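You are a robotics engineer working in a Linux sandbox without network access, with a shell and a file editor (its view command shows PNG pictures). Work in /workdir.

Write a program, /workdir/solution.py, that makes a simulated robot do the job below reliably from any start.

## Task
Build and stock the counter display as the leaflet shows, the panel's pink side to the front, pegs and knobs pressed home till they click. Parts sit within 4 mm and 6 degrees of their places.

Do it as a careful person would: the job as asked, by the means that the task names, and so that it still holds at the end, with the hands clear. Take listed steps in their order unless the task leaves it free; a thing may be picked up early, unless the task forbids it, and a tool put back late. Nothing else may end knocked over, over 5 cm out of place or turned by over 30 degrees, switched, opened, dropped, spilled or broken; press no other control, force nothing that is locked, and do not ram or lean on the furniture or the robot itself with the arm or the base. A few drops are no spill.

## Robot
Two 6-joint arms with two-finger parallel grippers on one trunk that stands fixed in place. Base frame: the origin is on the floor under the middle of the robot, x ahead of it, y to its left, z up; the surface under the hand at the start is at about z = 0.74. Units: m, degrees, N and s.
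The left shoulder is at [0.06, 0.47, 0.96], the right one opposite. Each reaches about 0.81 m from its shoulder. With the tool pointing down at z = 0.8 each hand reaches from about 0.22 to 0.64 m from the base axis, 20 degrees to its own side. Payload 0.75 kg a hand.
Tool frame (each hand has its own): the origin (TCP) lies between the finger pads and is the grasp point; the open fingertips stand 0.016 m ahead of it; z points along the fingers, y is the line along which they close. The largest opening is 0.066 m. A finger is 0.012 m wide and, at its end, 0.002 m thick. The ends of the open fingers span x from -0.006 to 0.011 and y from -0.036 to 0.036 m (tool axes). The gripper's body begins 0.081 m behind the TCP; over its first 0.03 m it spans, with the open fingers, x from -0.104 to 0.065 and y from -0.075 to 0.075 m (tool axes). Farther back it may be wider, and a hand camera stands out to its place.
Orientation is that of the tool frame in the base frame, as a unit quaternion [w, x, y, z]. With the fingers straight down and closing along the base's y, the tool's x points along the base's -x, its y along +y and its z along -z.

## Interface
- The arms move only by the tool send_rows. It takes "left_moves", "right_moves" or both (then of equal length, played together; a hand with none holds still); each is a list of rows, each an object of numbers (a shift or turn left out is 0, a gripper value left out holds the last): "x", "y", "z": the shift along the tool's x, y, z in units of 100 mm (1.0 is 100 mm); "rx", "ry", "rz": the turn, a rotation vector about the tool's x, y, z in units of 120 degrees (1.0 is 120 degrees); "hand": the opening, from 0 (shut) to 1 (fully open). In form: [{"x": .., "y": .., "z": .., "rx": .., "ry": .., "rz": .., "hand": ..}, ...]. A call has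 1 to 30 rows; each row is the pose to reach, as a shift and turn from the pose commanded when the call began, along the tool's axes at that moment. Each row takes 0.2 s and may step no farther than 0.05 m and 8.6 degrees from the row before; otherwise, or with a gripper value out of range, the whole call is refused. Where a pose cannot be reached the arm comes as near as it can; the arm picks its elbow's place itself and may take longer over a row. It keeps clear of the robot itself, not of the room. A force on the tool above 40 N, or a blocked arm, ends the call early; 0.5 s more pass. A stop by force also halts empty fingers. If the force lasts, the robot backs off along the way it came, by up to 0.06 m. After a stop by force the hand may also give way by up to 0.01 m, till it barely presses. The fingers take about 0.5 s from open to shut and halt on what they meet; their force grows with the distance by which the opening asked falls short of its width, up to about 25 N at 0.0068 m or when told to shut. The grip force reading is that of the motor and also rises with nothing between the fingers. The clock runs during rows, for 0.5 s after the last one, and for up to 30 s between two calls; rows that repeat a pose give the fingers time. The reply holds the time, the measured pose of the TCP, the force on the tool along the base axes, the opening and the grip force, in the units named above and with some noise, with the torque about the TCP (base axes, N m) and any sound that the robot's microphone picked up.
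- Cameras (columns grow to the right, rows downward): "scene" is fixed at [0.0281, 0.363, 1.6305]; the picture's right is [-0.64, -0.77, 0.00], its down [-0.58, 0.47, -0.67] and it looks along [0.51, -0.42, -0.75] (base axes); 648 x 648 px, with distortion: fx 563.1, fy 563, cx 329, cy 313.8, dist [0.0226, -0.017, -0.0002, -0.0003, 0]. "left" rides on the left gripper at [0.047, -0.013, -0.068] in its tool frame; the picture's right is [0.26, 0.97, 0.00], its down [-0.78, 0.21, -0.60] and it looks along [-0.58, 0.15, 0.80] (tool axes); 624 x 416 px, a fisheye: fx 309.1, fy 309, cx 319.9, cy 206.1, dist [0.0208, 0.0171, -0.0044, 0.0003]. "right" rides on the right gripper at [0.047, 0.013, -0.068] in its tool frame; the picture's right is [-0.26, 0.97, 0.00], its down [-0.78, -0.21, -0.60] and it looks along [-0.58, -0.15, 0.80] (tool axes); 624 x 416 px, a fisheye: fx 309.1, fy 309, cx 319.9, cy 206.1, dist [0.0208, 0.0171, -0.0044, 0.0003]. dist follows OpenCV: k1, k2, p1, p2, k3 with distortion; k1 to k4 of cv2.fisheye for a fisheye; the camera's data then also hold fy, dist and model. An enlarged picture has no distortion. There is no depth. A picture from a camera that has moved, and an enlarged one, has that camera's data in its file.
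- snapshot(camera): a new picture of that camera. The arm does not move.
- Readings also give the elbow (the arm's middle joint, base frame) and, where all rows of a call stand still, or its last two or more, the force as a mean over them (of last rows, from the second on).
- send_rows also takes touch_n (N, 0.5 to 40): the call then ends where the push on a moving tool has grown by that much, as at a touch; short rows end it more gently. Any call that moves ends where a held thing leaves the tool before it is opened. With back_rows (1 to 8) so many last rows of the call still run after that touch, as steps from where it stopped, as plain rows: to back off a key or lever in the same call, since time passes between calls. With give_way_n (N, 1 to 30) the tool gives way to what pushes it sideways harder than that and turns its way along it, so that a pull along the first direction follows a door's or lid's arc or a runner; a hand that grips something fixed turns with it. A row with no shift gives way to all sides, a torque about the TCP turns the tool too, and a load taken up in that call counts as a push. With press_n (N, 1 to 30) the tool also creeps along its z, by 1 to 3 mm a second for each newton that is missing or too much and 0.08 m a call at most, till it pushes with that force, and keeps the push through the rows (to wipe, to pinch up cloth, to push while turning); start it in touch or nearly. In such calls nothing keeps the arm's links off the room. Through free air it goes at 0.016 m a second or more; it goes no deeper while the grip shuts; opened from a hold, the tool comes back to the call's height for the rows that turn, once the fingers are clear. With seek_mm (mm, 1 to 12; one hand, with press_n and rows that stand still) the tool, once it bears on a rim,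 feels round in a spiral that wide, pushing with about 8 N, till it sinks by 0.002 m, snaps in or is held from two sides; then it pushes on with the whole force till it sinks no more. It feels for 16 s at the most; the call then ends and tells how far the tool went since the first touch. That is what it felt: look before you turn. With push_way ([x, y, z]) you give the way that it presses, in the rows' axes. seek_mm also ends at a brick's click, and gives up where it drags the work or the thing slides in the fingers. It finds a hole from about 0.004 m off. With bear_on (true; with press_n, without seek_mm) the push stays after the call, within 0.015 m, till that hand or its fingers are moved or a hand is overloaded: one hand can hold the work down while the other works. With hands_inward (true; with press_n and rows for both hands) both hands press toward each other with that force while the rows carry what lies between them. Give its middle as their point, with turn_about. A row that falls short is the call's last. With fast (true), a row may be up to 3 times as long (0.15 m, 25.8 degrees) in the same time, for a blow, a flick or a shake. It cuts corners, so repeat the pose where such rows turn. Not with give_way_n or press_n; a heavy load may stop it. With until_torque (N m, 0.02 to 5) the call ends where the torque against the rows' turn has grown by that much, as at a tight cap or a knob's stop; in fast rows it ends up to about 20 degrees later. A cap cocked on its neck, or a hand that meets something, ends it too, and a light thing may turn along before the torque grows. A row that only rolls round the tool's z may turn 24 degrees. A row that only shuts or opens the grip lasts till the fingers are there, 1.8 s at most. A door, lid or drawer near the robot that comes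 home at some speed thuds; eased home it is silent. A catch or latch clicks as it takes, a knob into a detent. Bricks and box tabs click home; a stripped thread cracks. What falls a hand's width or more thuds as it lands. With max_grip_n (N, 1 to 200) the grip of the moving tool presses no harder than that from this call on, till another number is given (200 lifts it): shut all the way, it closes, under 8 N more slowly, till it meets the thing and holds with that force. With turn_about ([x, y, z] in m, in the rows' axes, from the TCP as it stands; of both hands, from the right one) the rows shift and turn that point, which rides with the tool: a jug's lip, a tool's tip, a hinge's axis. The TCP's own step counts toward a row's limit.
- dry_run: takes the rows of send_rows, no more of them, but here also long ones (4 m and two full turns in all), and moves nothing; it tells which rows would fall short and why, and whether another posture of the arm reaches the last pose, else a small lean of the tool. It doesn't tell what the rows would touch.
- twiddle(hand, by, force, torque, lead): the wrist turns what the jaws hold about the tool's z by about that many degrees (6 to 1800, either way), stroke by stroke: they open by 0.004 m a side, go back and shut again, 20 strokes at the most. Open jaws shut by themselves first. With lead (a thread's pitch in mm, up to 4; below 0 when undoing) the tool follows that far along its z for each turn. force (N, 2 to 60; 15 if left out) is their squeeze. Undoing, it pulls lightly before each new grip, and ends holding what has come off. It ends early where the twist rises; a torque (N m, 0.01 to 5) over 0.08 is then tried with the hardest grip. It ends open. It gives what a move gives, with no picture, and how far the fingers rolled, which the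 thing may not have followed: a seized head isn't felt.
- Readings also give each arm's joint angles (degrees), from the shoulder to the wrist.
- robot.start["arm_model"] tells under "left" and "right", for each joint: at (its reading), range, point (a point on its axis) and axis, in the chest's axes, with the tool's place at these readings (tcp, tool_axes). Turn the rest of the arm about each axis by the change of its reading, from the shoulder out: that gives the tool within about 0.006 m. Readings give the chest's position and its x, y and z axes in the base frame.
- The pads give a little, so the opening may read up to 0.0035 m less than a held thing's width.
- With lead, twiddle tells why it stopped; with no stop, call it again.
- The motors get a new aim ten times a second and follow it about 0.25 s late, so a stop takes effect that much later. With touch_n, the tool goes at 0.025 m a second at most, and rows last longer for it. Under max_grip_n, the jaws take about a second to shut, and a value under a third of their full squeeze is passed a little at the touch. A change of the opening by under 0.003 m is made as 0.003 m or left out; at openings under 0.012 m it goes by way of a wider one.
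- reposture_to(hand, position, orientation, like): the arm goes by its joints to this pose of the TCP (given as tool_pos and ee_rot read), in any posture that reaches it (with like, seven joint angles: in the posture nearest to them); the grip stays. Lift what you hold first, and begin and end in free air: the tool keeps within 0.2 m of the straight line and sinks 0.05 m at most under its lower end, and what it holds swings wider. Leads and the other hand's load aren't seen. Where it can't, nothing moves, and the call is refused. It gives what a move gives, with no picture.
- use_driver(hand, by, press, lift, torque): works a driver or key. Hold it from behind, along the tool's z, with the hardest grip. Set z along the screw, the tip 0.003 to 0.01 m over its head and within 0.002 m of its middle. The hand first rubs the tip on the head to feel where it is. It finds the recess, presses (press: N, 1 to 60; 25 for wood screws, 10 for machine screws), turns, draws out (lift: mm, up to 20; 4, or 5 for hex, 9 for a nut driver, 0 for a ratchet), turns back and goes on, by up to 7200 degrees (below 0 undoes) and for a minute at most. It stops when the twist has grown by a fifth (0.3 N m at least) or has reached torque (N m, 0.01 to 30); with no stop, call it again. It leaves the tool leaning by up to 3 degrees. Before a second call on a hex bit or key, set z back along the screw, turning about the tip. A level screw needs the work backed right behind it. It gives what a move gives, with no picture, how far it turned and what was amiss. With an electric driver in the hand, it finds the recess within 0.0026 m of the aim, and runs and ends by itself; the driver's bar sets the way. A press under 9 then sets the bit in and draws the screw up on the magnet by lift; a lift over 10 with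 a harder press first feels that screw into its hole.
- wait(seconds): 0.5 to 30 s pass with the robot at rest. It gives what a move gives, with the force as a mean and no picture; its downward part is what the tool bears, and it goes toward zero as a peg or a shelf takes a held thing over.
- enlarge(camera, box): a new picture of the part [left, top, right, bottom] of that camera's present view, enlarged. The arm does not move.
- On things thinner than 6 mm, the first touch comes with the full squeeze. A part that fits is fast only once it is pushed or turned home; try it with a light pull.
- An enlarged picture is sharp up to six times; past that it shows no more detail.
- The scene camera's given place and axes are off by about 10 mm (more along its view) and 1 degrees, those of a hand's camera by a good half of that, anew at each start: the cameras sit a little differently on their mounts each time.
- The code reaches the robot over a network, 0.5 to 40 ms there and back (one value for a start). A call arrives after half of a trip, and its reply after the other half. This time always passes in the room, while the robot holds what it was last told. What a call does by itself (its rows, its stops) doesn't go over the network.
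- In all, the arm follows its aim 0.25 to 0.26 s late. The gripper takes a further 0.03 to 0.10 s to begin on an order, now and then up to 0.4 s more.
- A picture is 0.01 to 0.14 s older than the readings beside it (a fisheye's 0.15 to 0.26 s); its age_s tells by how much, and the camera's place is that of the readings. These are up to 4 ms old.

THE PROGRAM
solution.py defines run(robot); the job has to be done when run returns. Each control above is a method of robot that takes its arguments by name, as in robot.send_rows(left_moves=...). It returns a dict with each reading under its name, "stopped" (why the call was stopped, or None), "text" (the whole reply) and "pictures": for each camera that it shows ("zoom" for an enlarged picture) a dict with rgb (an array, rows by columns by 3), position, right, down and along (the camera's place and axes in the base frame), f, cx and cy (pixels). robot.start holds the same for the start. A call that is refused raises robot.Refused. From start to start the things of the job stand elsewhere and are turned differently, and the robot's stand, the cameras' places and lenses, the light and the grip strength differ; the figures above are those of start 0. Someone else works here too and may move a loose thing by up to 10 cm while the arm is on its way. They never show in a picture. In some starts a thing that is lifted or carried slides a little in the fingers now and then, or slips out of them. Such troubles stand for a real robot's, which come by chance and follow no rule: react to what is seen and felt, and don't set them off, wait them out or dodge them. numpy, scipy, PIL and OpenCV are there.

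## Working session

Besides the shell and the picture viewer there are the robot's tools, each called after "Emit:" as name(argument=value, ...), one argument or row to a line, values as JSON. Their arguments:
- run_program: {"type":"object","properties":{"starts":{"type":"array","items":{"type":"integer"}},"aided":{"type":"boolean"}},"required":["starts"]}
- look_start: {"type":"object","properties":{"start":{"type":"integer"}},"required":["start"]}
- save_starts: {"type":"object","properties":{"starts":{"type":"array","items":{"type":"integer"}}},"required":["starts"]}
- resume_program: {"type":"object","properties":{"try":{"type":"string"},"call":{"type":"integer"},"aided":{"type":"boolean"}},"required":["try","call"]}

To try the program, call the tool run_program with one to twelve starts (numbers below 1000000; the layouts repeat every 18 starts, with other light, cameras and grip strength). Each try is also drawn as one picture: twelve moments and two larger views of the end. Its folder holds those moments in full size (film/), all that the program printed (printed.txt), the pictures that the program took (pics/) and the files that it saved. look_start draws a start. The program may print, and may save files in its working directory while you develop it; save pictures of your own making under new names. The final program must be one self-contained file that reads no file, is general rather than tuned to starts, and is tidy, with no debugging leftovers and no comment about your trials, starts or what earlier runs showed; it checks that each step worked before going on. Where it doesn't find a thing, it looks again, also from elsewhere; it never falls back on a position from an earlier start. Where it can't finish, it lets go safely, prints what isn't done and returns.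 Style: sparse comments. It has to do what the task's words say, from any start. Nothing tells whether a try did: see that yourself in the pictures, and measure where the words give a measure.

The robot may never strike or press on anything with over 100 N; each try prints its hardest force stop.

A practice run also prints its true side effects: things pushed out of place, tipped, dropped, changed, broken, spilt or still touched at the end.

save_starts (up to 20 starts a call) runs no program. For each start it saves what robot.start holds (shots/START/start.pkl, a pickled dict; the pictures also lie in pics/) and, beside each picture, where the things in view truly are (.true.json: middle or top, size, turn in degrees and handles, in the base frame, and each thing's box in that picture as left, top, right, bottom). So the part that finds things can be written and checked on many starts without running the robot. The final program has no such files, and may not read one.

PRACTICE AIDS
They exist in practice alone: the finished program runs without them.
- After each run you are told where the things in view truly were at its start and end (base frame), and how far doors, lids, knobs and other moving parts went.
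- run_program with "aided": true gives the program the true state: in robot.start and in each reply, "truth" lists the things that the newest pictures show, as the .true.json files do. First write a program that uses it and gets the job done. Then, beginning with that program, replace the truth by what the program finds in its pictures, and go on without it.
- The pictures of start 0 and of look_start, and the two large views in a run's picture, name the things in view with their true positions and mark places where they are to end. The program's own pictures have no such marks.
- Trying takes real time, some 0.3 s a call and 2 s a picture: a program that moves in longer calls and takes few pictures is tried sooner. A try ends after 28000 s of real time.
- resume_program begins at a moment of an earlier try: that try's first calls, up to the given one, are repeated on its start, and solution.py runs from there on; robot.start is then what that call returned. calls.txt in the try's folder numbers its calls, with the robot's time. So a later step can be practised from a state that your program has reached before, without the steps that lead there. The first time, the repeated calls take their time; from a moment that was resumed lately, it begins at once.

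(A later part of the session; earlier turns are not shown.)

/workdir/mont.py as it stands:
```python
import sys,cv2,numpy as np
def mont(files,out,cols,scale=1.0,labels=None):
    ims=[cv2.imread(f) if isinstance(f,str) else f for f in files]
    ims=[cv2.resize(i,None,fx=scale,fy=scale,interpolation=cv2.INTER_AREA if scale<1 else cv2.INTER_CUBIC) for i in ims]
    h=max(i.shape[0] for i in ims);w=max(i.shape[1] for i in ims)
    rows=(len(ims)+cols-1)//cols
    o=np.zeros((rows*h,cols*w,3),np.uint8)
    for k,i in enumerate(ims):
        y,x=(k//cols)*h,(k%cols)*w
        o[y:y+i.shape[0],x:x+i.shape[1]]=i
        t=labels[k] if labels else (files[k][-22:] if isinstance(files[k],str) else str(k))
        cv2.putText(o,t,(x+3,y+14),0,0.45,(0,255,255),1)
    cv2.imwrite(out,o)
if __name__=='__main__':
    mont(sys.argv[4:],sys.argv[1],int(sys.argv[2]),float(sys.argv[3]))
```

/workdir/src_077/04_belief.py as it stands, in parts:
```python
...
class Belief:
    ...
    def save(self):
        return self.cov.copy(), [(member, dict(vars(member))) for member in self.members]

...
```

Emit:
run_program(
  starts=[104,106,108,112,115,107,105,95,111,103],
)

```text
start 104: the program ran to its end; ended at 202 s after 111 calls; force stops 0; side effects: none; picture: runs/080_start104/film.png
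truly, at the start (base frame, m): display base middle [0.579, -0.111, 0.757], turned -82.0 degrees; grooved post middle [0.555, 0.28, 0.854], turned -180.0 degrees; grooved post middle [0.555, 0.21, 0.854], turned -180.0 degrees; pink peg panel middle [0.746, 0.2, 0.81], turned -90.0 degrees; header sign middle [0.695, 0.2, 0.769], turned -90.0 degrees; red hair tie card middle [0.625, -0.442, 0.784], turned -90.0 degrees; yellow hair tie card middle [0.565, -0.358, 0.784], turned -90.0 degrees; blue hair tie card middle [0.625, -0.358, 0.784], turned -90.0 degrees; purple hair tie card middle [0.565, -0.442, 0.784], turned -90.0 degrees; black elastics tub middle [0.321, -0.28, 0.761], turned 92.0 degrees; orange elastics tub middle [0.714, -0.351, 0.761], turned -6.0 degrees; green elastics tub middle [0.338, 0.09, 0.761], turned 44.0 degrees; pink post knob middle [0.466, 0.296, 0.755], turned -70.0 degrees; pink post knob middle [0.589, 0.118, 0.752], turned 162.0 degrees; display peg middle [0.466, -0.331, 0.761], turned -90.0 degrees; display peg middle [0.466, -0.377, 0.761], turned -90.0 degrees
truly, at the end (base frame, m): display base middle [0.579, -0.111, 0.757], turned -82.0 degrees; grooved post middle [0.555, 0.28, 0.854], turned -180.0 degrees; grooved post middle [0.555, 0.21, 0.854], turned -180.0 degrees; pink peg panel middle [0.755, 0.2, 0.81], turned -90.0 degrees; header sign middle [0.695, 0.2, 0.769], turned -90.0 degrees; red hair tie card middle [0.625, -0.442, 0.784], turned -90.0 degrees; yellow hair tie card middle [0.565, -0.358, 0.784], turned -90.0 degrees; blue hair tie card middle [0.625, -0.358, 0.784], turned -90.0 degrees; purple hair tie card middle [0.565, -0.442, 0.784], turned -90.0 degrees; black elastics tub middle [0.321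, -0.28, 0.761], turned 92.0 degrees; orange elastics tub middle [0.714, -0.351, 0.761], turned -6.0 degrees; green elastics tub middle [0.338, 0.09, 0.761], turned 44.0 degrees; pink post knob middle [0.466, 0.296, 0.755], turned -70.0 degrees; pink post knob middle [0.589, 0.118, 0.752], turned 162.0 degrees; display peg middle [0.466, -0.331, 0.761], turned -90.0 degrees; display peg middle [0.466, -0.377, 0.761], turned -90.0 degrees
FAILED p lib.Trouble: given up after 5 tries
False

start 106: the program ran to its end; ended at 227 s after 134 calls; force stops 10, the hardest at 40 N; side effects: show panel on the floor; show sign on the floor; picture: runs/080_start106/film.png
truly, at the start (base frame, m): display base middle [0.557, -0.015, 0.757], turned -89.0 degrees; grooved post middle [0.555, 0.33, 0.854], turned -180.0 degrees; grooved post middle [0.555, 0.26, 0.854], turned -180.0 degrees; pink peg panel middle [0.746, 0.25, 0.81], turned -90.0 degrees; header sign middle [0.695, 0.25, 0.769], turned -90.0 degrees; red hair tie card middle [0.625, -0.392, 0.784], turned -90.0 degrees; yellow hair tie card middle [0.565, -0.308, 0.784], turned -90.0 degrees; blue hair tie card middle [0.625, -0.308, 0.784], turned -90.0 degrees; purple hair tie card middle [0.565, -0.392, 0.784], turned -90.0 degrees; black elastics tub middle [0.428, 0.07, 0.761], turned -54.0 degrees; orange elastics tub middle [0.351, 0.0, 0.761], turned 4.0 degrees; green elastics tub middle [0.345, -0.297, 0.761], turned -43.0 degrees; pink post knob middle [0.446, 0.381, 0.752], turned -178.0 degrees; pink post knob middle [0.456, 0.18, 0.752], turned -132.0 degrees; display peg middle [0.466, -0.281, 0.761], turned -90.0 degrees; display peg middle [0.466, -0.327, 0.761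], turned -90.0 degrees
truly, at the end (base frame, m): display base middle [0.557, -0.015, 0.757], turned -89.0 degrees; grooved post middle [0.555, 0.33, 0.854], turned -180.0 degrees; grooved post middle [0.555, 0.26, 0.854], turned -180.0 degrees; header sign middle [0.552, 0.721, 0.128], turned 0.0 degrees; red hair tie card middle [0.625, -0.392, 0.784], turned -90.0 degrees; yellow hair tie card middle [0.565, -0.308, 0.784], turned -90.0 degrees; blue hair tie card middle [0.625, -0.308, 0.784], turned -90.0 degrees; purple hair tie card middle [0.565, -0.392, 0.784], turned -90.0 degrees; black elastics tub middle [0.428, 0.07, 0.761], turned -54.0 degrees; orange elastics tub middle [0.351, 0.0, 0.761], turned 4.0 degrees; green elastics tub middle [0.345, -0.297, 0.761], turned -43.0 degrees; pink post knob middle [0.446, 0.381, 0.752], turned -178.0 degrees; pink post knob middle [0.456, 0.18, 0.752], turned -132.0 degrees; display peg middle [0.466, -0.281, 0.761], turned -90.0 degrees; display peg middle [0.466, -0.327, 0.761], turned -90.0 degrees; display peg middle [0.466, -0.373, 0.761], turned -90.0 degrees
True

start 108: the program ran to its end; ended at 158 s after 90 calls; force stops 0; side effects: show panel on the floor; show sign on the floor; picture: runs/080_start108/film.png
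truly, at the start (base frame, m): display base middle [0.605, -0.134, 0.757], turned -91.0 degrees; grooved post middle [0.555, 0.28, 0.854], turned -180.0 degrees; grooved post middle [0.555, 0.21, 0.854], turned -180.0 degrees; pink peg panel middle [0.746, 0.2, 0.81], turned -90.0 degrees; header sign middle [0.695, 0.2, 0.769], turned -90.0 degrees; red hair tie card middle [0.625, -0.442, 0.784], turned -90.0 degrees; yellow hair tie card middle [0.565, -0.358, 0.784], turned -90.0 degrees; blue hair tie card middle [0.625, -0.358, 0.784], turned -90.0 degrees; purple hair tie card middle [0.565, -0.442, 0.784], turned -90.0 degrees; black elastics tub middle [0.466, 0.053, 0.761], turned 86.0 degrees; orange elastics tub middle [0.322, -0.303, 0.761], turned 94.0 degrees; green elastics tub middle [0.43, -0.168, 0.761], turned 79.0 degrees; pink post knob middle [0.505, 0.294, 0.752], turned -87.0 degrees; pink post knob middle [0.532, 0.142, 0.754], turned 82.0 degrees; display peg middle [0.466, -0.331, 0.761], turned -90.0 degrees; display peg middle [0.466, -0.377, 0.761], turned -90.0 degrees
truly, at the end (base frame, m): display base middle [0.605, -0.134, 0.757], turned -91.0 degrees; grooved post middle [0.555, 0.28, 0.854], turned -180.0 degrees; grooved post middle [0.555, 0.21, 0.854], turned -180.0 degrees; header sign middle [-0.097, 0.734, 0.094], turned -3.0 degrees; red hair tie card middle [0.625, -0.442, 0.784], turned -90.0 degrees; yellow hair tie card middle [0.565, -0.358, 0.784], turned -90.0 degrees; blue hair tie card middle [0.625, -0.358, 0.784], turned -90.0 degrees; purple hair tie card middle [0.565, -0.442, 0.784], turned -90.0 degrees; black elastics tub middle [0.466, 0.053, 0.761], turned 86.0 degrees; orange elastics tub middle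 [0.322, -0.303, 0.761], turned 94.0 degrees; green elastics tub middle [0.43, -0.168, 0.761], turned 79.0 degrees; pink post knob middle [0.505, 0.294, 0.752], turned -88.0 degrees; pink post knob middle [0.532, 0.142, 0.754], turned 82.0 degrees; display peg middle [0.466, -0.331, 0.761], turned -90.0 degrees; display peg middle [0.466, -0.377, 0.761], turned -90.0 degrees; display peg middle [0.466, -0.423, 0.761], turned -90.0 degrees
True

start 112: the program ran to its end; ended at 200 s after 113 calls; force stops 6, the hardest at 40 N; side effects: show panel on the floor; show sign on the floor; picture: runs/080_start112/film.png
truly, at the start (base frame, m): display base middle [0.416, -0.096, 0.757], turned 19.0 degrees; grooved post middle [0.555, 0.28, 0.854], turned -180.0 degrees; grooved post middle [0.555, 0.21, 0.854], turned -180.0 degrees; pink peg panel middle [0.746, 0.2, 0.81], turned -90.0 degrees; header sign middle [0.695, 0.2, 0.769], turned -90.0 degrees; red hair tie card middle [0.625, -0.442, 0.784], turned -90.0 degrees; yellow hair tie card middle [0.565, -0.358, 0.784], turned -90.0 degrees; blue hair tie card middle [0.625, -0.358, 0.784], turned -90.0 degrees; purple hair tie card middle [0.565, -0.442, 0.784], turned -90.0 degrees; black elastics tub middle [0.659, -0.135, 0.761], turned -161.0 degrees; orange elastics tub middle [0.388, 0.1, 0.761], turned 110.0 degrees; green elastics tub middle [0.541, 0.079, 0.761], turned -23.0 degrees; pink post knob middle [0.479, 0.28, 0.756], turned -3.0 degrees; pink post knob middle [0.45, 0.069, 0.752], turned -13.0 degrees; display peg middle [0.466, -0.331, 0.761], turned -90.0 degrees; display peg middle [0.466, -0.377, 0.761], turned -90.0 degrees
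truly, at the end (base frame, m): display base middle [0.416, -0.096, 0.757], turned 19.0 degrees; grooved post middle [0.555, 0.28, 0.854], turned -180.0 degrees; grooved post middle [0.555, 0.21, 0.854], turned -180.0 degrees; header sign middle [0.435, 0.718, 0.055], turned -180.0 degrees; red hair tie card middle [0.625, -0.442, 0.784], turned -90.0 degrees; yellow hair tie card middle [0.565, -0.358, 0.784], turned -90.0 degrees; blue hair tie card middle [0.625, -0.358, 0.784], turned -90.0 degrees; purple hair tie card middle [0.565, -0.442, 0.784], turned -90.0 degrees; black elastics tub middle [0.659, -0.135, 0.761], turned -161.0 degrees; orange elastics tub middle [0.388, 0.1, 0.761], turned 110.0 degrees; green elastics tub middle [0.541, 0.079, 0.761], turned -23.0 degrees; pink post knob middle [0.479, 0.28, 0.756], turned -3.0 degrees; pink post knob middle [0.45, 0.069, 0.752], turned -13.0 degrees; display peg middle [0.466, -0.331, 0.761], turned -90.0 degrees; display peg middle [0.466, -0.377, 0.761], turned -90.0 degrees; display peg middle [0.466, -0.423, 0.761], turned -90.0 degrees
True

start 115: the program ran to its end; ended at 479 s after 208 calls; force stops 0; side effects: show panel is still touched; picture: runs/080_start115/film.png
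truly, at the start (base frame, m): display base middle [0.593, -0.124, 0.757], turned -93.0 degrees; grooved post middle [0.555, 0.28, 0.854], turned -180.0 degrees; grooved post middle [0.555, 0.21, 0.854], turned -180.0 degrees; pink peg panel middle [0.746, 0.2, 0.81], turned -90.0 degrees; header sign middle [0.695, 0.2, 0.769], turned -90.0 degrees; red hair tie card middle [0.625, -0.442, 0.784], turned -90.0 degrees; yellow hair tie card middle [0.565, -0.358, 0.784], turned -90.0 degrees; blue hair tie card middle [0.625, -0.358, 0.784], turned -90.0 degrees; purple hair tie card middle [0.565, -0.442, 0.784], turned -90.0 degrees; black elastics tub middle [0.414, -0.186, 0.761], turned -135.0 degrees; orange elastics tub middle [0.426, -0.077, 0.761], turned 47.0 degrees; green elastics tub middle [0.57, 0.105, 0.761], turned 68.0 degrees; pink post knob middle [0.457, 0.252, 0.76], turned -91.0 degrees; pink post knob middle [0.457, 0.198, 0.76], turned -93.0 degrees; display peg middle [0.466, -0.331, 0.761], turned -90.0 degrees; display peg middle [0.466, -0.377, 0.761], turned -90.0 degrees
truly, at the end (base frame, m): display base middle [0.593, -0.124, 0.757], turned -93.0 degrees; grooved post middle [0.555, 0.28, 0.854], turned -180.0 degrees; grooved post middle [0.555, 0.21, 0.854], turned 180.0 degrees; pink peg panel middle [0.289, 0.445, 0.991], turned -180.0 degrees; header sign middle [0.695, 0.2, 0.769], turned -90.0 degrees; red hair tie card middle [0.625, -0.442, 0.784], turned -90.0 degrees; yellow hair tie card middle [0.565, -0.358, 0.784], turned -90.0 degrees; blue hair tie card middle [0.625, -0.358, 0.784], turned -90.0 degrees; purple hair tie card middle [0.565, -0.442, 0.784], turned -90.0 degrees; black elastics tub middle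 [0.414, -0.186, 0.761], turned -135.0 degrees; orange elastics tub middle [0.426, -0.077, 0.761], turned 47.0 degrees; green elastics tub middle [0.57, 0.105, 0.761], turned 68.0 degrees; pink post knob middle [0.457, 0.252, 0.76], turned -91.0 degrees; pink post knob middle [0.457, 0.198, 0.76], turned -93.0 degrees; display peg middle [0.466, -0.331, 0.761], turned -90.0 degrees; display peg middle [0.466, -0.377, 0.761], turned -90.0 degrees
FAILED p lib.Trouble: given up after 5 tries
False

start 107: the program ran to its end; ended at 155 s after 88 calls; force stops 4, the hardest at 40 N; side effects: show panel on the floor; show sign on the floor; picture: runs/080_start107/film.png
truly, at the start (base frame, m): display base middle [0.581, -0.085, 0.757], turned -90.0 degrees; grooved post middle [0.555, 0.28, 0.854], turned -180.0 degrees; grooved post middle [0.555, 0.21, 0.854], turned -180.0 degrees; pink peg panel middle [0.746, 0.2, 0.81], turned -90.0 degrees; header sign middle [0.695, 0.2, 0.769], turned -90.0 degrees; red hair tie card middle [0.625, -0.442, 0.784], turned -90.0 degrees; yellow hair tie card middle [0.565, -0.358, 0.784], turned -90.0 degrees; blue hair tie card middle [0.625, -0.358, 0.784], turned -90.0 degrees; purple hair tie card middle [0.565, -0.442, 0.784], turned -90.0 degrees; black elastics tub middle [0.723, -0.232, 0.761], turned -128.0 degrees; orange elastics tub middle [0.36, -0.066, 0.761], turned -84.0 degrees; green elastics tub middle [0.376, 0.312, 0.761], turned 134.0 degrees; pink post knob middle [0.46, 0.248, 0.76], turned -90.0 degrees; pink post knob middle [0.444, 0.078, 0.752], turned 52.0 degrees; display peg middle [0.466, -0.331, 0.761], turned -90.0 degrees; display peg middle [0.466, -0.377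, 0.761], turned -90.0 degrees
truly, at the end (base frame, m): display base middle [0.581, -0.085, 0.757], turned -90.0 degrees; grooved post middle [0.555, 0.28, 0.854], turned -180.0 degrees; grooved post middle [0.555, 0.21, 0.854], turned -180.0 degrees; header sign middle [0.431, 0.717, 0.101], turned -179.0 degrees; red hair tie card middle [0.625, -0.442, 0.784], turned -90.0 degrees; yellow hair tie card middle [0.565, -0.358, 0.784], turned -90.0 degrees; blue hair tie card middle [0.625, -0.358, 0.784], turned -90.0 degrees; purple hair tie card middle [0.565, -0.442, 0.784], turned -90.0 degrees; black elastics tub middle [0.723, -0.232, 0.761], turned -128.0 degrees; orange elastics tub middle [0.36, -0.066, 0.761], turned -84.0 degrees; green elastics tub middle [0.376, 0.312, 0.761], turned 134.0 degrees; pink post knob middle [0.46, 0.248, 0.76], turned -90.0 degrees; pink post knob middle [0.444, 0.078, 0.752], turned 52.0 degrees; display peg middle [0.466, -0.331, 0.761], turned -90.0 degrees; display peg middle [0.466, -0.377, 0.761], turned -90.0 degrees; display peg middle [0.466, -0.423, 0.761], turned -90.0 degrees
True

start 105: the program ran to its end; ended at 149 s after 78 calls; force stops 0; side effects: show panel on the floor; show sign on the floor; picture: runs/080_start105/film.png
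truly, at the start (base frame, m): display base middle [0.585, -0.077, 0.757], turned -89.0 degrees; grooved post middle [0.555, 0.28, 0.854], turned -180.0 degrees; grooved post middle [0.555, 0.21, 0.854], turned -180.0 degrees; pink peg panel middle [0.746, 0.2, 0.81], turned -90.0 degrees; header sign middle [0.695, 0.2, 0.769], turned -90.0 degrees; red hair tie card middle [0.625, -0.442, 0.784], turned -90.0 degrees; yellow hair tie card middle [0.565, -0.358, 0.784], turned -90.0 degrees; blue hair tie card middle [0.625, -0.358, 0.784], turned -90.0 degrees; purple hair tie card middle [0.565, -0.442, 0.784], turned -90.0 degrees; black elastics tub middle [0.37, 0.037, 0.761], turned -49.0 degrees; orange elastics tub middle [0.366, -0.358, 0.761], turned 14.0 degrees; green elastics tub middle [0.373, -0.049, 0.761], turned 169.0 degrees; pink post knob middle [0.45, 0.326, 0.752], turned 81.0 degrees; pink post knob middle [0.443, 0.246, 0.76], turned -62.0 degrees; display peg middle [0.466, -0.331, 0.761], turned -90.0 degrees; display peg middle [0.466, -0.377, 0.761], turned -90.0 degrees
truly, at the end (base frame, m): display base middle [0.585, -0.077, 0.757], turned -89.0 degrees; grooved post middle [0.555, 0.28, 0.854], turned -180.0 degrees; grooved post middle [0.555, 0.21, 0.854], turned -180.0 degrees; header sign middle [0.478, 0.718, 0.003], turned 178.0 degrees; red hair tie card middle [0.625, -0.442, 0.784], turned -90.0 degrees; yellow hair tie card middle [0.565, -0.358, 0.784], turned -90.0 degrees; blue hair tie card middle [0.625, -0.358, 0.784], turned -90.0 degrees; purple hair tie card middle [0.565, -0.442, 0.784], turned -90.0 degrees; black elastics tub middle [0.37, 0.037, 0.761], turned -49.0 degrees; orange elastics tub middle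 [0.366, -0.358, 0.761], turned 14.0 degrees; green elastics tub middle [0.373, -0.049, 0.761], turned 169.0 degrees; pink post knob middle [0.45, 0.326, 0.752], turned 81.0 degrees; pink post knob middle [0.443, 0.246, 0.76], turned -62.0 degrees; display peg middle [0.466, -0.331, 0.761], turned -90.0 degrees; display peg middle [0.466, -0.377, 0.761], turned -90.0 degrees; display peg middle [0.466, -0.423, 0.761], turned -90.0 degrees
True

start 95: the program ran to its end; ended at 149 s after 86 calls; force stops 4, the hardest at 40 N; side effects: show panel on the floor; show sign on the floor; picture: runs/080_start95/film.png
truly, at the start (base frame, m): display base middle [0.585, -0.051, 0.757], turned -91.0 degrees; grooved post middle [0.555, 0.28, 0.854], turned -180.0 degrees; grooved post middle [0.555, 0.21, 0.854], turned -180.0 degrees; pink peg panel middle [0.746, 0.2, 0.81], turned -90.0 degrees; header sign middle [0.695, 0.2, 0.769], turned -90.0 degrees; red hair tie card middle [0.625, -0.442, 0.784], turned -90.0 degrees; yellow hair tie card middle [0.565, -0.358, 0.784], turned -90.0 degrees; blue hair tie card middle [0.625, -0.358, 0.784], turned -90.0 degrees; purple hair tie card middle [0.565, -0.442, 0.784], turned -90.0 degrees; black elastics tub middle [0.337, 0.014, 0.761], turned 135.0 degrees; orange elastics tub middle [0.682, -0.354, 0.761], turned 120.0 degrees; green elastics tub middle [0.339, 0.193, 0.761], turned 75.0 degrees; pink post knob middle [0.444, 0.238, 0.76], turned 45.0 degrees; pink post knob middle [0.416, 0.014, 0.752], turned 173.0 degrees; display peg middle [0.466, -0.331, 0.761], turned -90.0 degrees; display peg middle [0.466, -0.377, 0.761], turned -90.0 degrees
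truly, at the end (base frame, m): display base middle [0.585, -0.051, 0.757], turned -91.0 degrees; grooved post middle [0.555, 0.28, 0.854], turned -180.0 degrees; grooved post middle [0.555, 0.21, 0.854], turned -180.0 degrees; header sign middle [0.593, 0.713, 0.105], turned 0.0 degrees; red hair tie card middle [0.625, -0.442, 0.784], turned -90.0 degrees; yellow hair tie card middle [0.565, -0.358, 0.784], turned -90.0 degrees; blue hair tie card middle [0.625, -0.358, 0.784], turned -90.0 degrees; purple hair tie card middle [0.565, -0.442, 0.784], turned -90.0 degrees; black elastics tub middle [0.337, 0.014, 0.761], turned 135.0 degrees; orange elastics tub middle [0.682, -0.354, 0.761], turned 120.0 degrees; green elastics tub middle [0.339, 0.193, 0.761], turned 75.0 degrees; pink post knob middle [0.444, 0.238, 0.76], turned 45.0 degrees; pink post knob middle [0.416, 0.014, 0.752], turned 173.0 degrees; display peg middle [0.466, -0.331, 0.761], turned -90.0 degrees; display peg middle [0.466, -0.377, 0.761], turned -90.0 degrees; display peg middle [0.466, -0.423, 0.761], turned -90.0 degrees
True

start 111: the program ran to its end; ended at 154 s after 84 calls; force stops 3, the hardest at 40 N; side effects: show panel on the floor; show sign on the floor; picture: runs/080_start111/film.png
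truly, at the start (base frame, m): display base middle [0.566, -0.106, 0.757], turned -87.0 degrees; grooved post middle [0.555, 0.28, 0.854], turned -180.0 degrees; grooved post middle [0.555, 0.21, 0.854], turned -180.0 degrees; pink peg panel middle [0.746, 0.2, 0.81], turned -90.0 degrees; header sign middle [0.695, 0.2, 0.769], turned -90.0 degrees; red hair tie card middle [0.625, -0.442, 0.784], turned -90.0 degrees; yellow hair tie card middle [0.565, -0.358, 0.784], turned -90.0 degrees; blue hair tie card middle [0.625, -0.358, 0.784], turned -90.0 degrees; purple hair tie card middle [0.565, -0.442, 0.784], turned -90.0 degrees; black elastics tub middle [0.41, -0.153, 0.761], turned 78.0 degrees; orange elastics tub middle [0.589, 0.129, 0.761], turned -105.0 degrees; green elastics tub middle [0.328, -0.154, 0.761], turned -139.0 degrees; pink post knob middle [0.46, 0.248, 0.76], turned -90.0 degrees; pink post knob middle [0.361, 0.002, 0.752], turned 44.0 degrees; display peg middle [0.466, -0.331, 0.761], turned -90.0 degrees; display peg middle [0.466, -0.377, 0.761], turned -90.0 degrees
truly, at the end (base frame, m): display base middle [0.566, -0.106, 0.757], turned -87.0 degrees; grooved post middle [0.555, 0.28, 0.854], turned -180.0 degrees; grooved post middle [0.555, 0.21, 0.854], turned -180.0 degrees; header sign middle [0.425, 0.739, 0.037], turned 180.0 degrees; red hair tie card middle [0.625, -0.442, 0.784], turned -90.0 degrees; yellow hair tie card middle [0.565, -0.358, 0.784], turned -90.0 degrees; blue hair tie card middle [0.625, -0.358, 0.784], turned -90.0 degrees; purple hair tie card middle [0.565, -0.442, 0.784], turned -90.0 degrees; black elastics tub middle [0.41, -0.153, 0.761], turned 78.0 degrees; orange elastics tub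 middle [0.589, 0.129, 0.761], turned -105.0 degrees; green elastics tub middle [0.328, -0.154, 0.761], turned -139.0 degrees; pink post knob middle [0.46, 0.248, 0.76], turned -90.0 degrees; pink post knob middle [0.361, 0.002, 0.752], turned 44.0 degrees; display peg middle [0.466, -0.331, 0.761], turned -90.0 degrees; display peg middle [0.466, -0.377, 0.761], turned -90.0 degrees; display peg middle [0.466, -0.423, 0.761], turned -90.0 degrees
True

start 103: the program ran to its end; ended at 190 s after 99 calls; force stops 1, the hardest at 40 N; side effects: none; picture: runs/080_start103/film.png
truly, at the start (base frame, m): display base middle [0.547, -0.081, 0.757], turned -74.0 degrees; grooved post middle [0.555, 0.28, 0.854], turned -180.0 degrees; grooved post middle [0.555, 0.21, 0.854], turned -180.0 degrees; pink peg panel middle [0.746, 0.2, 0.81], turned -90.0 degrees; header sign middle [0.695, 0.2, 0.769], turned -90.0 degrees; red hair tie card middle [0.625, -0.442, 0.784], turned -90.0 degrees; yellow hair tie card middle [0.565, -0.358, 0.784], turned -90.0 degrees; blue hair tie card middle [0.625, -0.358, 0.784], turned -90.0 degrees; purple hair tie card middle [0.565, -0.442, 0.784], turned -90.0 degrees; black elastics tub middle [0.348, -0.373, 0.761], turned 83.0 degrees; orange elastics tub middle [0.344, -0.209, 0.761], turned -3.0 degrees; green elastics tub middle [0.358, -0.065, 0.761], turned -90.0 degrees; pink post knob middle [0.378, 0.301, 0.752], turned -71.0 degrees; pink post knob middle [0.443, 0.202, 0.76], turned 103.0 degrees; display peg middle [0.466, -0.331, 0.761], turned -90.0 degrees; display peg middle [0.466, -0.377, 0.761], turned -90.0 degrees
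truly, at the end (base frame, m): display base middle [0.547, -0.081, 0.757], turned -74.0 degrees; grooved post middle [0.555, 0.28, 0.854], turned -180.0 degrees; grooved post middle [0.555, 0.21, 0.854], turned -180.0 degrees; pink peg panel middle [0.743, 0.198, 0.81], turned -90.0 degrees; header sign middle [0.695, 0.2, 0.769], turned -90.0 degrees; red hair tie card middle [0.625, -0.442, 0.784], turned -90.0 degrees; yellow hair tie card middle [0.565, -0.358, 0.784], turned -90.0 degrees; blue hair tie card middle [0.625, -0.358, 0.784], turned -90.0 degrees; purple hair tie card middle [0.565, -0.442, 0.784], turned -90.0 degrees; black elastics tub middle [0.348, -0.373, 0.761], turned 83.0 degrees; orange elastics tub middle [0.344, -0.209, 0.761], turned -3.0 degrees; green elastics tub middle [0.358, -0.065, 0.761], turned -90.0 degrees; pink post knob middle [0.378, 0.301, 0.752], turned -71.0 degrees; pink post knob middle [0.443, 0.202, 0.76], turned 103.0 degrees; display peg middle [0.466, -0.331, 0.761], turned -90.0 degrees; display peg middle [0.466, -0.377, 0.761], turned -90.0 degrees
FAILED p lib.Trouble: given up after 5 tries
False
```

```bash
cd /workdir; for k in 104 115 103; do echo == $k; grep -A900 "GRASP panel" runs/080_start$k/log.txt | grep -E "GRASP|> (pull|true|at|again|taken)|^[a-z]|see.*panel" | cut -c1-110 | head -48; done
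```

```text
== 104
GRASP panel left [-12.2 2.0 -8.6] z [0.50 0.53 -0.68] x [0.81 -0.01 0.59] -10.0
   see 0029_000_l panel 1.00 319 [-0.9 -1.7 -0.6][-0.3 0.2 -0.1]
   see 0031_001_l panel 0.99 322 [0.7 1.0 0.9][-0.0 -0.2 0.1]
  > at panel [-0.1 0.8 0.3][-0.0 -0.1 0.3] [17 63 33 25 44 98]
  > pull 1.9 0.0 [-0.0 -0.5 0.9] 0.0124 [12 -5 -7]
  > pull 2.4 0.0 [-1.0 -0.4 1.2] 0.012 [0 -1 -9]
  > pull 3.1 0.0 [2.8 1.0 16.5] 0.0 [-24 7 -2]
the panel is not where it was
GRASP panel left [-22.5 -2.7 -8.7] z [0.50 0.56 -0.66] x [0.81 -0.03 0.59] -10.09
   see 0051_002_l panel 1.00 300 [-0.9 -1.3 0.2][-0.2 -0.1 0.2]
   see 0053_003_l panel 0.99 311 [0.3 0.0 0.1][-0.1 -0.0 -0.1]
  > at panel [-0.9 0.1 -0.1][0.1 -0.0 0.0] [15 62 36 27 44 95]
  > pull 1.9 0.0 [-0.9 -0.1 3.0] 0.0112 [13 -4 -6]
  > pull 1.4 0.0 [-1.0 -0.2 3.2] 0.0112 [20 -6 -8]
  > pull 2.2 0.0 [-1.4 0.0 3.1] 0.0112 [25 -7 -6]
  > pull 3.2 0.0 [-1.2 -0.1 3.5] 0.0112 [14 -4 -8]
  > pull 3.9 0.0 [-1.1 -0.3 3.9] 0.0112 [-9 2 -12]
  > pull 4.7 0.0 [-0.7 -0.6 6.1] 0.0112 [-8 2 -10]
  > pull 4.5 0.9 [-3.7 -2.0 8.4] 0.0104 [3 -2 -10]
  > pull 4.4 2.8 [-8.2 -1.0 9.2] 0.0096 [-0 -2 -10]
  > pull 4.8 3.7 [-4.9 4.4 26.6] 0.0 [-23 5 -2]
the panel is not where it was
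GRASP panel left [-23.2 -4.2 -7.7] z [0.46 0.67 -0.59] x [0.81 -0.04 0.59] -12.05
   see 0077_004_l panel 0.97 294 [-0.2 0.0 0.3][0.0 -0.1 -0.0]
   see 0079_005_l panel 0.99 313 [0.4 -0.1 0.1][-0.1 0.0 -0.1]
  > at panel [-0.8 0.2 0.1][0.0 0.0 0.1] [16 63 35 22 41 102]
the fingers missed the panel
GRASP panel left [-23.1 -4.2 -7.7] z [0.46 0.67 -0.59] x [0.81 -0.04 0.59] -12.06
   see 0085_006_l panel 0.98 302 [0.2 0.0 -0.5][-0.0 0.1 -0.0]
   see 0087_007_l panel 0.99 309 [0.8 0.5 -0.2][-0.1 -0.2 0.0]
  > at panel [-0.6 0.5 0.8][0.0 -0.1 0.0] [16 63 34 22 41 103]
the fingers missed the panel
GRASP panel left [-22.9 -4.2 -7.7] z [0.46 0.67 -0.59] x [0.81 -0.04 0.59] -12.13
   see 0094_008_l panel 0.99 300 [0.2 -0.6 0.2][0.1 0.1 0.0]
   see 0096_009_l panel 0.98 315 [0.5 0.2 0.4][-0.0 -0.1 -0.1]
  > at panel [-0.4 -0.0 -0.1][-0.1 0.0 0.3] [16 63 34 22 42 102]
   see 0102_010_l panel 0.98 297 [0.7 20.1 -1.3][-8.8 0.1 0.0]
GRASP panel left [-22.9 -4.2 -7.7] z [0.46 0.67 -0.59] x [0.81 -0.04 0.59] -12.08
   see 0105_011_l panel 0.99 299 [0.4 0.1 0.1][-0.0 -0.0 0.0]
   see 0107_012_l panel 0.99 317 [0.1 -0.2 -0.1][-0.1 0.0 -0.1]
  > at panel [0.8 0.4 0.6][-0.3 0.2 0.3] [16 64 33 22 42 102]
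the fingers missed the panel
lib.Trouble: given up after 5 tries
== 115
GRASP panel left [-22.2 2.0 -9.1] z [0.52 0.48 -0.70] x [0.81 -0.01 0.59] -9.4
   see 0029_000_l panel 0.87 280 [0.4 0.3 1.7][-0.1 -0.3 0.2]
   see 0032_001_l panel 0.79 266 [0.0 1.1 1.2][0.0 -0.1 0.0]
  > at panel [-0.5 0.3 -0.5][0.1 -0.2 -0.1] [12 63 33 35 48 99]
  > pull 1.9 0.0 [-1.7 -2.7 4.4] 0.0112 [-19 4 -7]
  > pull 0.8 0.0 [-2.5 -3.5 8.4] 0.0099 [-12 1 -6]
  > pull -0.1 2.8 [-8.9 -1.8 8.9] 0.0084 [-16 1 -6]
  > pull 0.4 3.4 [-9.3 -1.0 12.7] 0.0084 [6 -3 -6]
  > pull -0.4 6.4 [-16.5 1.3 13.1] 0.0071 [15 -5 -6]
  > pull -0.0 7.4 [-17.5 2.1 13.3] 0.0071 [30 -7 -6]
  > pull 0.7 7.8 [-19.3 2.2 15.8] 0.0068 [-8 0 -6]
  > pull 0.4 9.9 [-19.4 8.6 22.0] 0.0043 [7 -2 -5]
  > pull 0.4 11.0 [-21.4 8.4 30.9] 0.0043 [8 -2 -4]
  > pull -0.7 11.0 [-23.1 11.4 31.8] 0.0043 [-8 0 -6]
  > pull 2.0 11.0 [-22.8 10.5 42.3] 0.0043 [-7 2 -6]
  > pull 0.5 11.0 [-23.2 10.5 48.8] 0.0043 [18 -2 -3]
  > taken panel aside [0.0 0.0 0.0] gaps [-154.7 -145.3] sd [7.45 8.09 7.29] tilt [23.1 -0.9 5.4]
out of the left arm's reach
no way to hold the panel
missing: ['panel']
missing: ['panel']
missing: ['panel']
missing: ['panel']
missing: ['panel']
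not found: panel
missing: ['panel']
missing: ['panel']
missing: ['panel']
missing: ['panel']
missing: ['panel']
not found: panel
missing: ['panel']
missing: ['panel']
missing: ['panel']
missing: ['panel']
missing: ['panel']
not found: panel
lib.Trouble: given up after 5 tries
== 103
GRASP panel left [-11.9 2.2 -9.0] z [0.52 0.48 -0.71] x [0.81 -0.00 0.59] -9.2
   see 0029_000_l panel 1.00 325 [-0.2 0.5 -1.5][-0.3 -0.2 0.1]
   see 0031_001_l panel 0.99 332 [0.2 -0.3 -0.2][-0.1 -0.0 0.0]
  > again panel [-4.7 2.9 3.2][-0.2 -0.1 -0.2] [14 63 33 32 46 99]
  > at panel [0.1 -0.0 -0.1][0.1 0.0 0.1] [14 63 32 32 46 99]
  > pull 1.9 0.0 [-2.4 -0.0 0.6] 0.0107 [28 -7 -5]
  > pull 2.5 0.0 [-2.1 -0.0 0.6] 0.0107 [7 -1 -8]
  > pull 3.4 0.0 [-0.8 -0.3 1.8] 0.0107 [20 -4 -8]
  > pull 3.8 0.0 [-0.9 -0.4 2.1] 0.0107 [32 -8 -8]
  > pull 4.6 0.0 [-1.2 -0.6 2.4] 0.0104 [4 -1 -10]
  > pull 5.3 -0.7 [0.2 -0.9 1.4] 0.0107 [19 -3 2]
  > pull 6.7 -1.4 [5.5 -2.3 15.2] 0.0 [3 -1 -6]
the panel is not where it was
GRASP panel left [-21.9 -4.1 -7.9] z [0.47 0.63 -0.62] x [0.81 -0.04 0.58] -11.3
   see 0061_002_l panel 0.94 288 [-0.5 0.6 1.4][-0.1 0.2 0.0]
   see 0063_003_l panel 0.99 318 [0.1 -1.0 -0.2][-0.2 -0.0 -0.0]
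  > again panel [3.4 -4.4 -3.9][0.7 0.3 0.3] [14 62 33 28 42 104]
  > at panel [-0.1 0.3 -0.1][0.0 0.0 0.1] [14 63 33 28 43 104]
the fingers missed the panel
GRASP panel left [-22.3 -4.1 -8.0] z [0.47 0.63 -0.62] x [0.81 -0.04 0.59] -11.3
   see 0076_004_l panel 0.96 288 [0.7 0.3 1.4][-0.0 0.1 -0.0]
   see 0078_005_l panel 0.99 322 [0.3 -0.2 -1.1][-0.0 -0.1 0.0]
  > at panel [-0.1 -1.0 -0.6][-0.1 -0.0 0.1] [14 63 32 28 44 104]
the fingers missed the panel
GRASP panel left [-22.3 -4.1 -8.0] z [0.47 0.63 -0.62] x [0.81 -0.04 0.59] -11.4
   see 0084_006_l panel 0.99 311 [-0.5 0.0 -0.3][-0.0 -0.0 -0.1]
   see 0086_007_l panel 0.99 320 [0.2 0.1 -0.2][0.0 -0.0 0.0]
  > at panel [-0.3 -0.8 -0.5][0.2 -0.2 0.1] [14 63 33 28 43 104]
the fingers missed the panel
GRASP panel left [-22.3 -4.1 -8.0] z [0.47 0.63 -0.62] x [0.81 -0.04 0.59] -11.43
   see 0093_008_l panel 1.00 312 [-0.3 0.3 0.3][-0.1 -0.1 0.3]
   see 0095_009_l panel 0.98 318 [0.2 -0.3 -0.0][0.1 0.1 -0.2]
  > at panel [-0.7 -0.1 -0.2][0.0 -0.1 -0.1] [14 63 33 28 43 104]
the fingers missed the panel
lib.Trouble: given up after 5 tries
```

```bash
cd /workdir; python3 /tmp/pl.py "080"
```

```text
080_start105 h g31.2 sw 19 tilt 36 n 15 max  8.7 st 0 w 8.1 3.8 x -0.3 -0.7 
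080_start107 h g32.9 sw 16 tilt 36 n 23 max 13.6 st 3 w 6.1 3.8 x -0.4 -0.0 
080_start106 h g33.5 sw 14 tilt 35 n 34 max 13.6 st 9 w 6.1 3.8 x -0.6 1.2 
080_start108 h g33.5 sw 21 tilt 36 n 26 max 13.6 st 0 w 8.1 4.0 x -0.6 -0.3 
080_start112 h g33.6 sw 15 tilt 36 n 27 max 13.6 st 6 w 6.3 4.0 x -0.3 -1.1 
080_start95/ h g33.7 sw 15 tilt 36 n 21 max 13.6 st 2 w 5.9 4.0 x -0.5 1.9 
080_start111 h g34.0 sw 15 tilt 36 n 21 max 13.6 st 3 w 6.3 3.8 x -1.1 3.5 
080_start106 p g 9.0 sw 29 tilt 36 n  3 max  1.9 st 1 w 11.5 0.0 x -0.1 -1.0 the panel is not where it was
080_start108 p g10.6 sw 33 tilt 37 n 13 max  4.9 st 0 w 12.3 4.6 x -0.0 -10.9 
080_start104 p g19.8 sw 32 tilt 36 n  3 max  3.1 st 1 w 12.4 0.0 x -0.0 -1.0 the panel is not where it was
080_start112 p g26.0 sw 27 tilt 37 n  4 max  2.4 st 1 w 11.2 0.0 x -1.7 0.4 the panel is not where it was
080_start105 p g31.4 sw 32 tilt 36 n 14 max  5.1 st 0 w 12.2 4.1 x -0.8 -1.2 
080_start107 p g32.7 sw 30 tilt 36 n 16 max  5.9 st 1 w 10.6 4.2 x -0.9 -8.7 
080_start104 p g33.3 sw 34 tilt 37 n  9 max  4.8 st 1 w 11.2 0.0 x -0.9 -8.2 the panel is not where it was
080_start112 p g33.3 sw 25 tilt 36 n 14 max  4.2 st 0 w 11.0 4.3 x -1.1 -17.7 
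080_start111 p g33.4 sw 29 tilt 36 n 15 max  5.7 st 0 w 10.5 4.2 x -1.7 -8.8 
080_start103 p g33.5 sw 29 tilt 36 n  7 max  6.7 st 1 w 10.7 0.0 x -2.4 0.2 the panel is not where it was
080_start115 p g33.5 sw 29 tilt 37 n 12 max  2.0 st 0 w 11.2 4.3 x -1.7 -8.9 
080_start106 p g33.6 sw 26 tilt 35 n 14 max 11.1 st 1 w 10.2 4.2 x -0.2 -14.0 
080_start95/ p g34.1 sw 29 tilt 36 n 15 max  6.9 st 1 w 11.2 4.3 x -1.3 -13.1 
```

```bash
cd /workdir; ls runs/080_start103/pics | head -40; ls runs/080_start103/ov | head
```

```text
000_left.json
000_left.png
000_right.json
000_right.png
000_scene.json
000_scene.png
006_left.json
006_left.png
008_left.json
008_left.png
011_left.json
011_left.png
013_left.json
013_left.png
017_left.json
017_left.png
021_right.json
021_right.png
024_right.json
024_right.png
026_right.json
026_right.png
029_right.json
029_right.png
033_right.json
033_right.png
037_left.json
037_left.png
039_left.json
039_left.png
064_left.json
064_left.png
070_left.json
070_left.png
073_left.json
073_left.png
077_left.json
077_left.png
079_left.json
079_left.png
0029_000_l.jpg
0031_001_l.jpg
0061_002_l.jpg
0063_003_l.jpg
0076_004_l.jpg
0078_005_l.jpg
0084_006_l.jpg
0086_007_l.jpg
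0093_008_l.jpg
0095_009_l.jpg
```

```bash
cd /workdir; python3 mont.py v/a.png 2 1.0 runs/080_start103/pics/{006,064,070,073}_left.png; python3 - <<'EOF'
from PIL import Image
im=Image.open('/workdir/runs/080_start103/pics/000_scene.png').crop((60,60,400,330)).resize((1020,810),Image.LANCZOS);im.save('/workdir/v/b.png')
EOF
```

```text
(no output)
```

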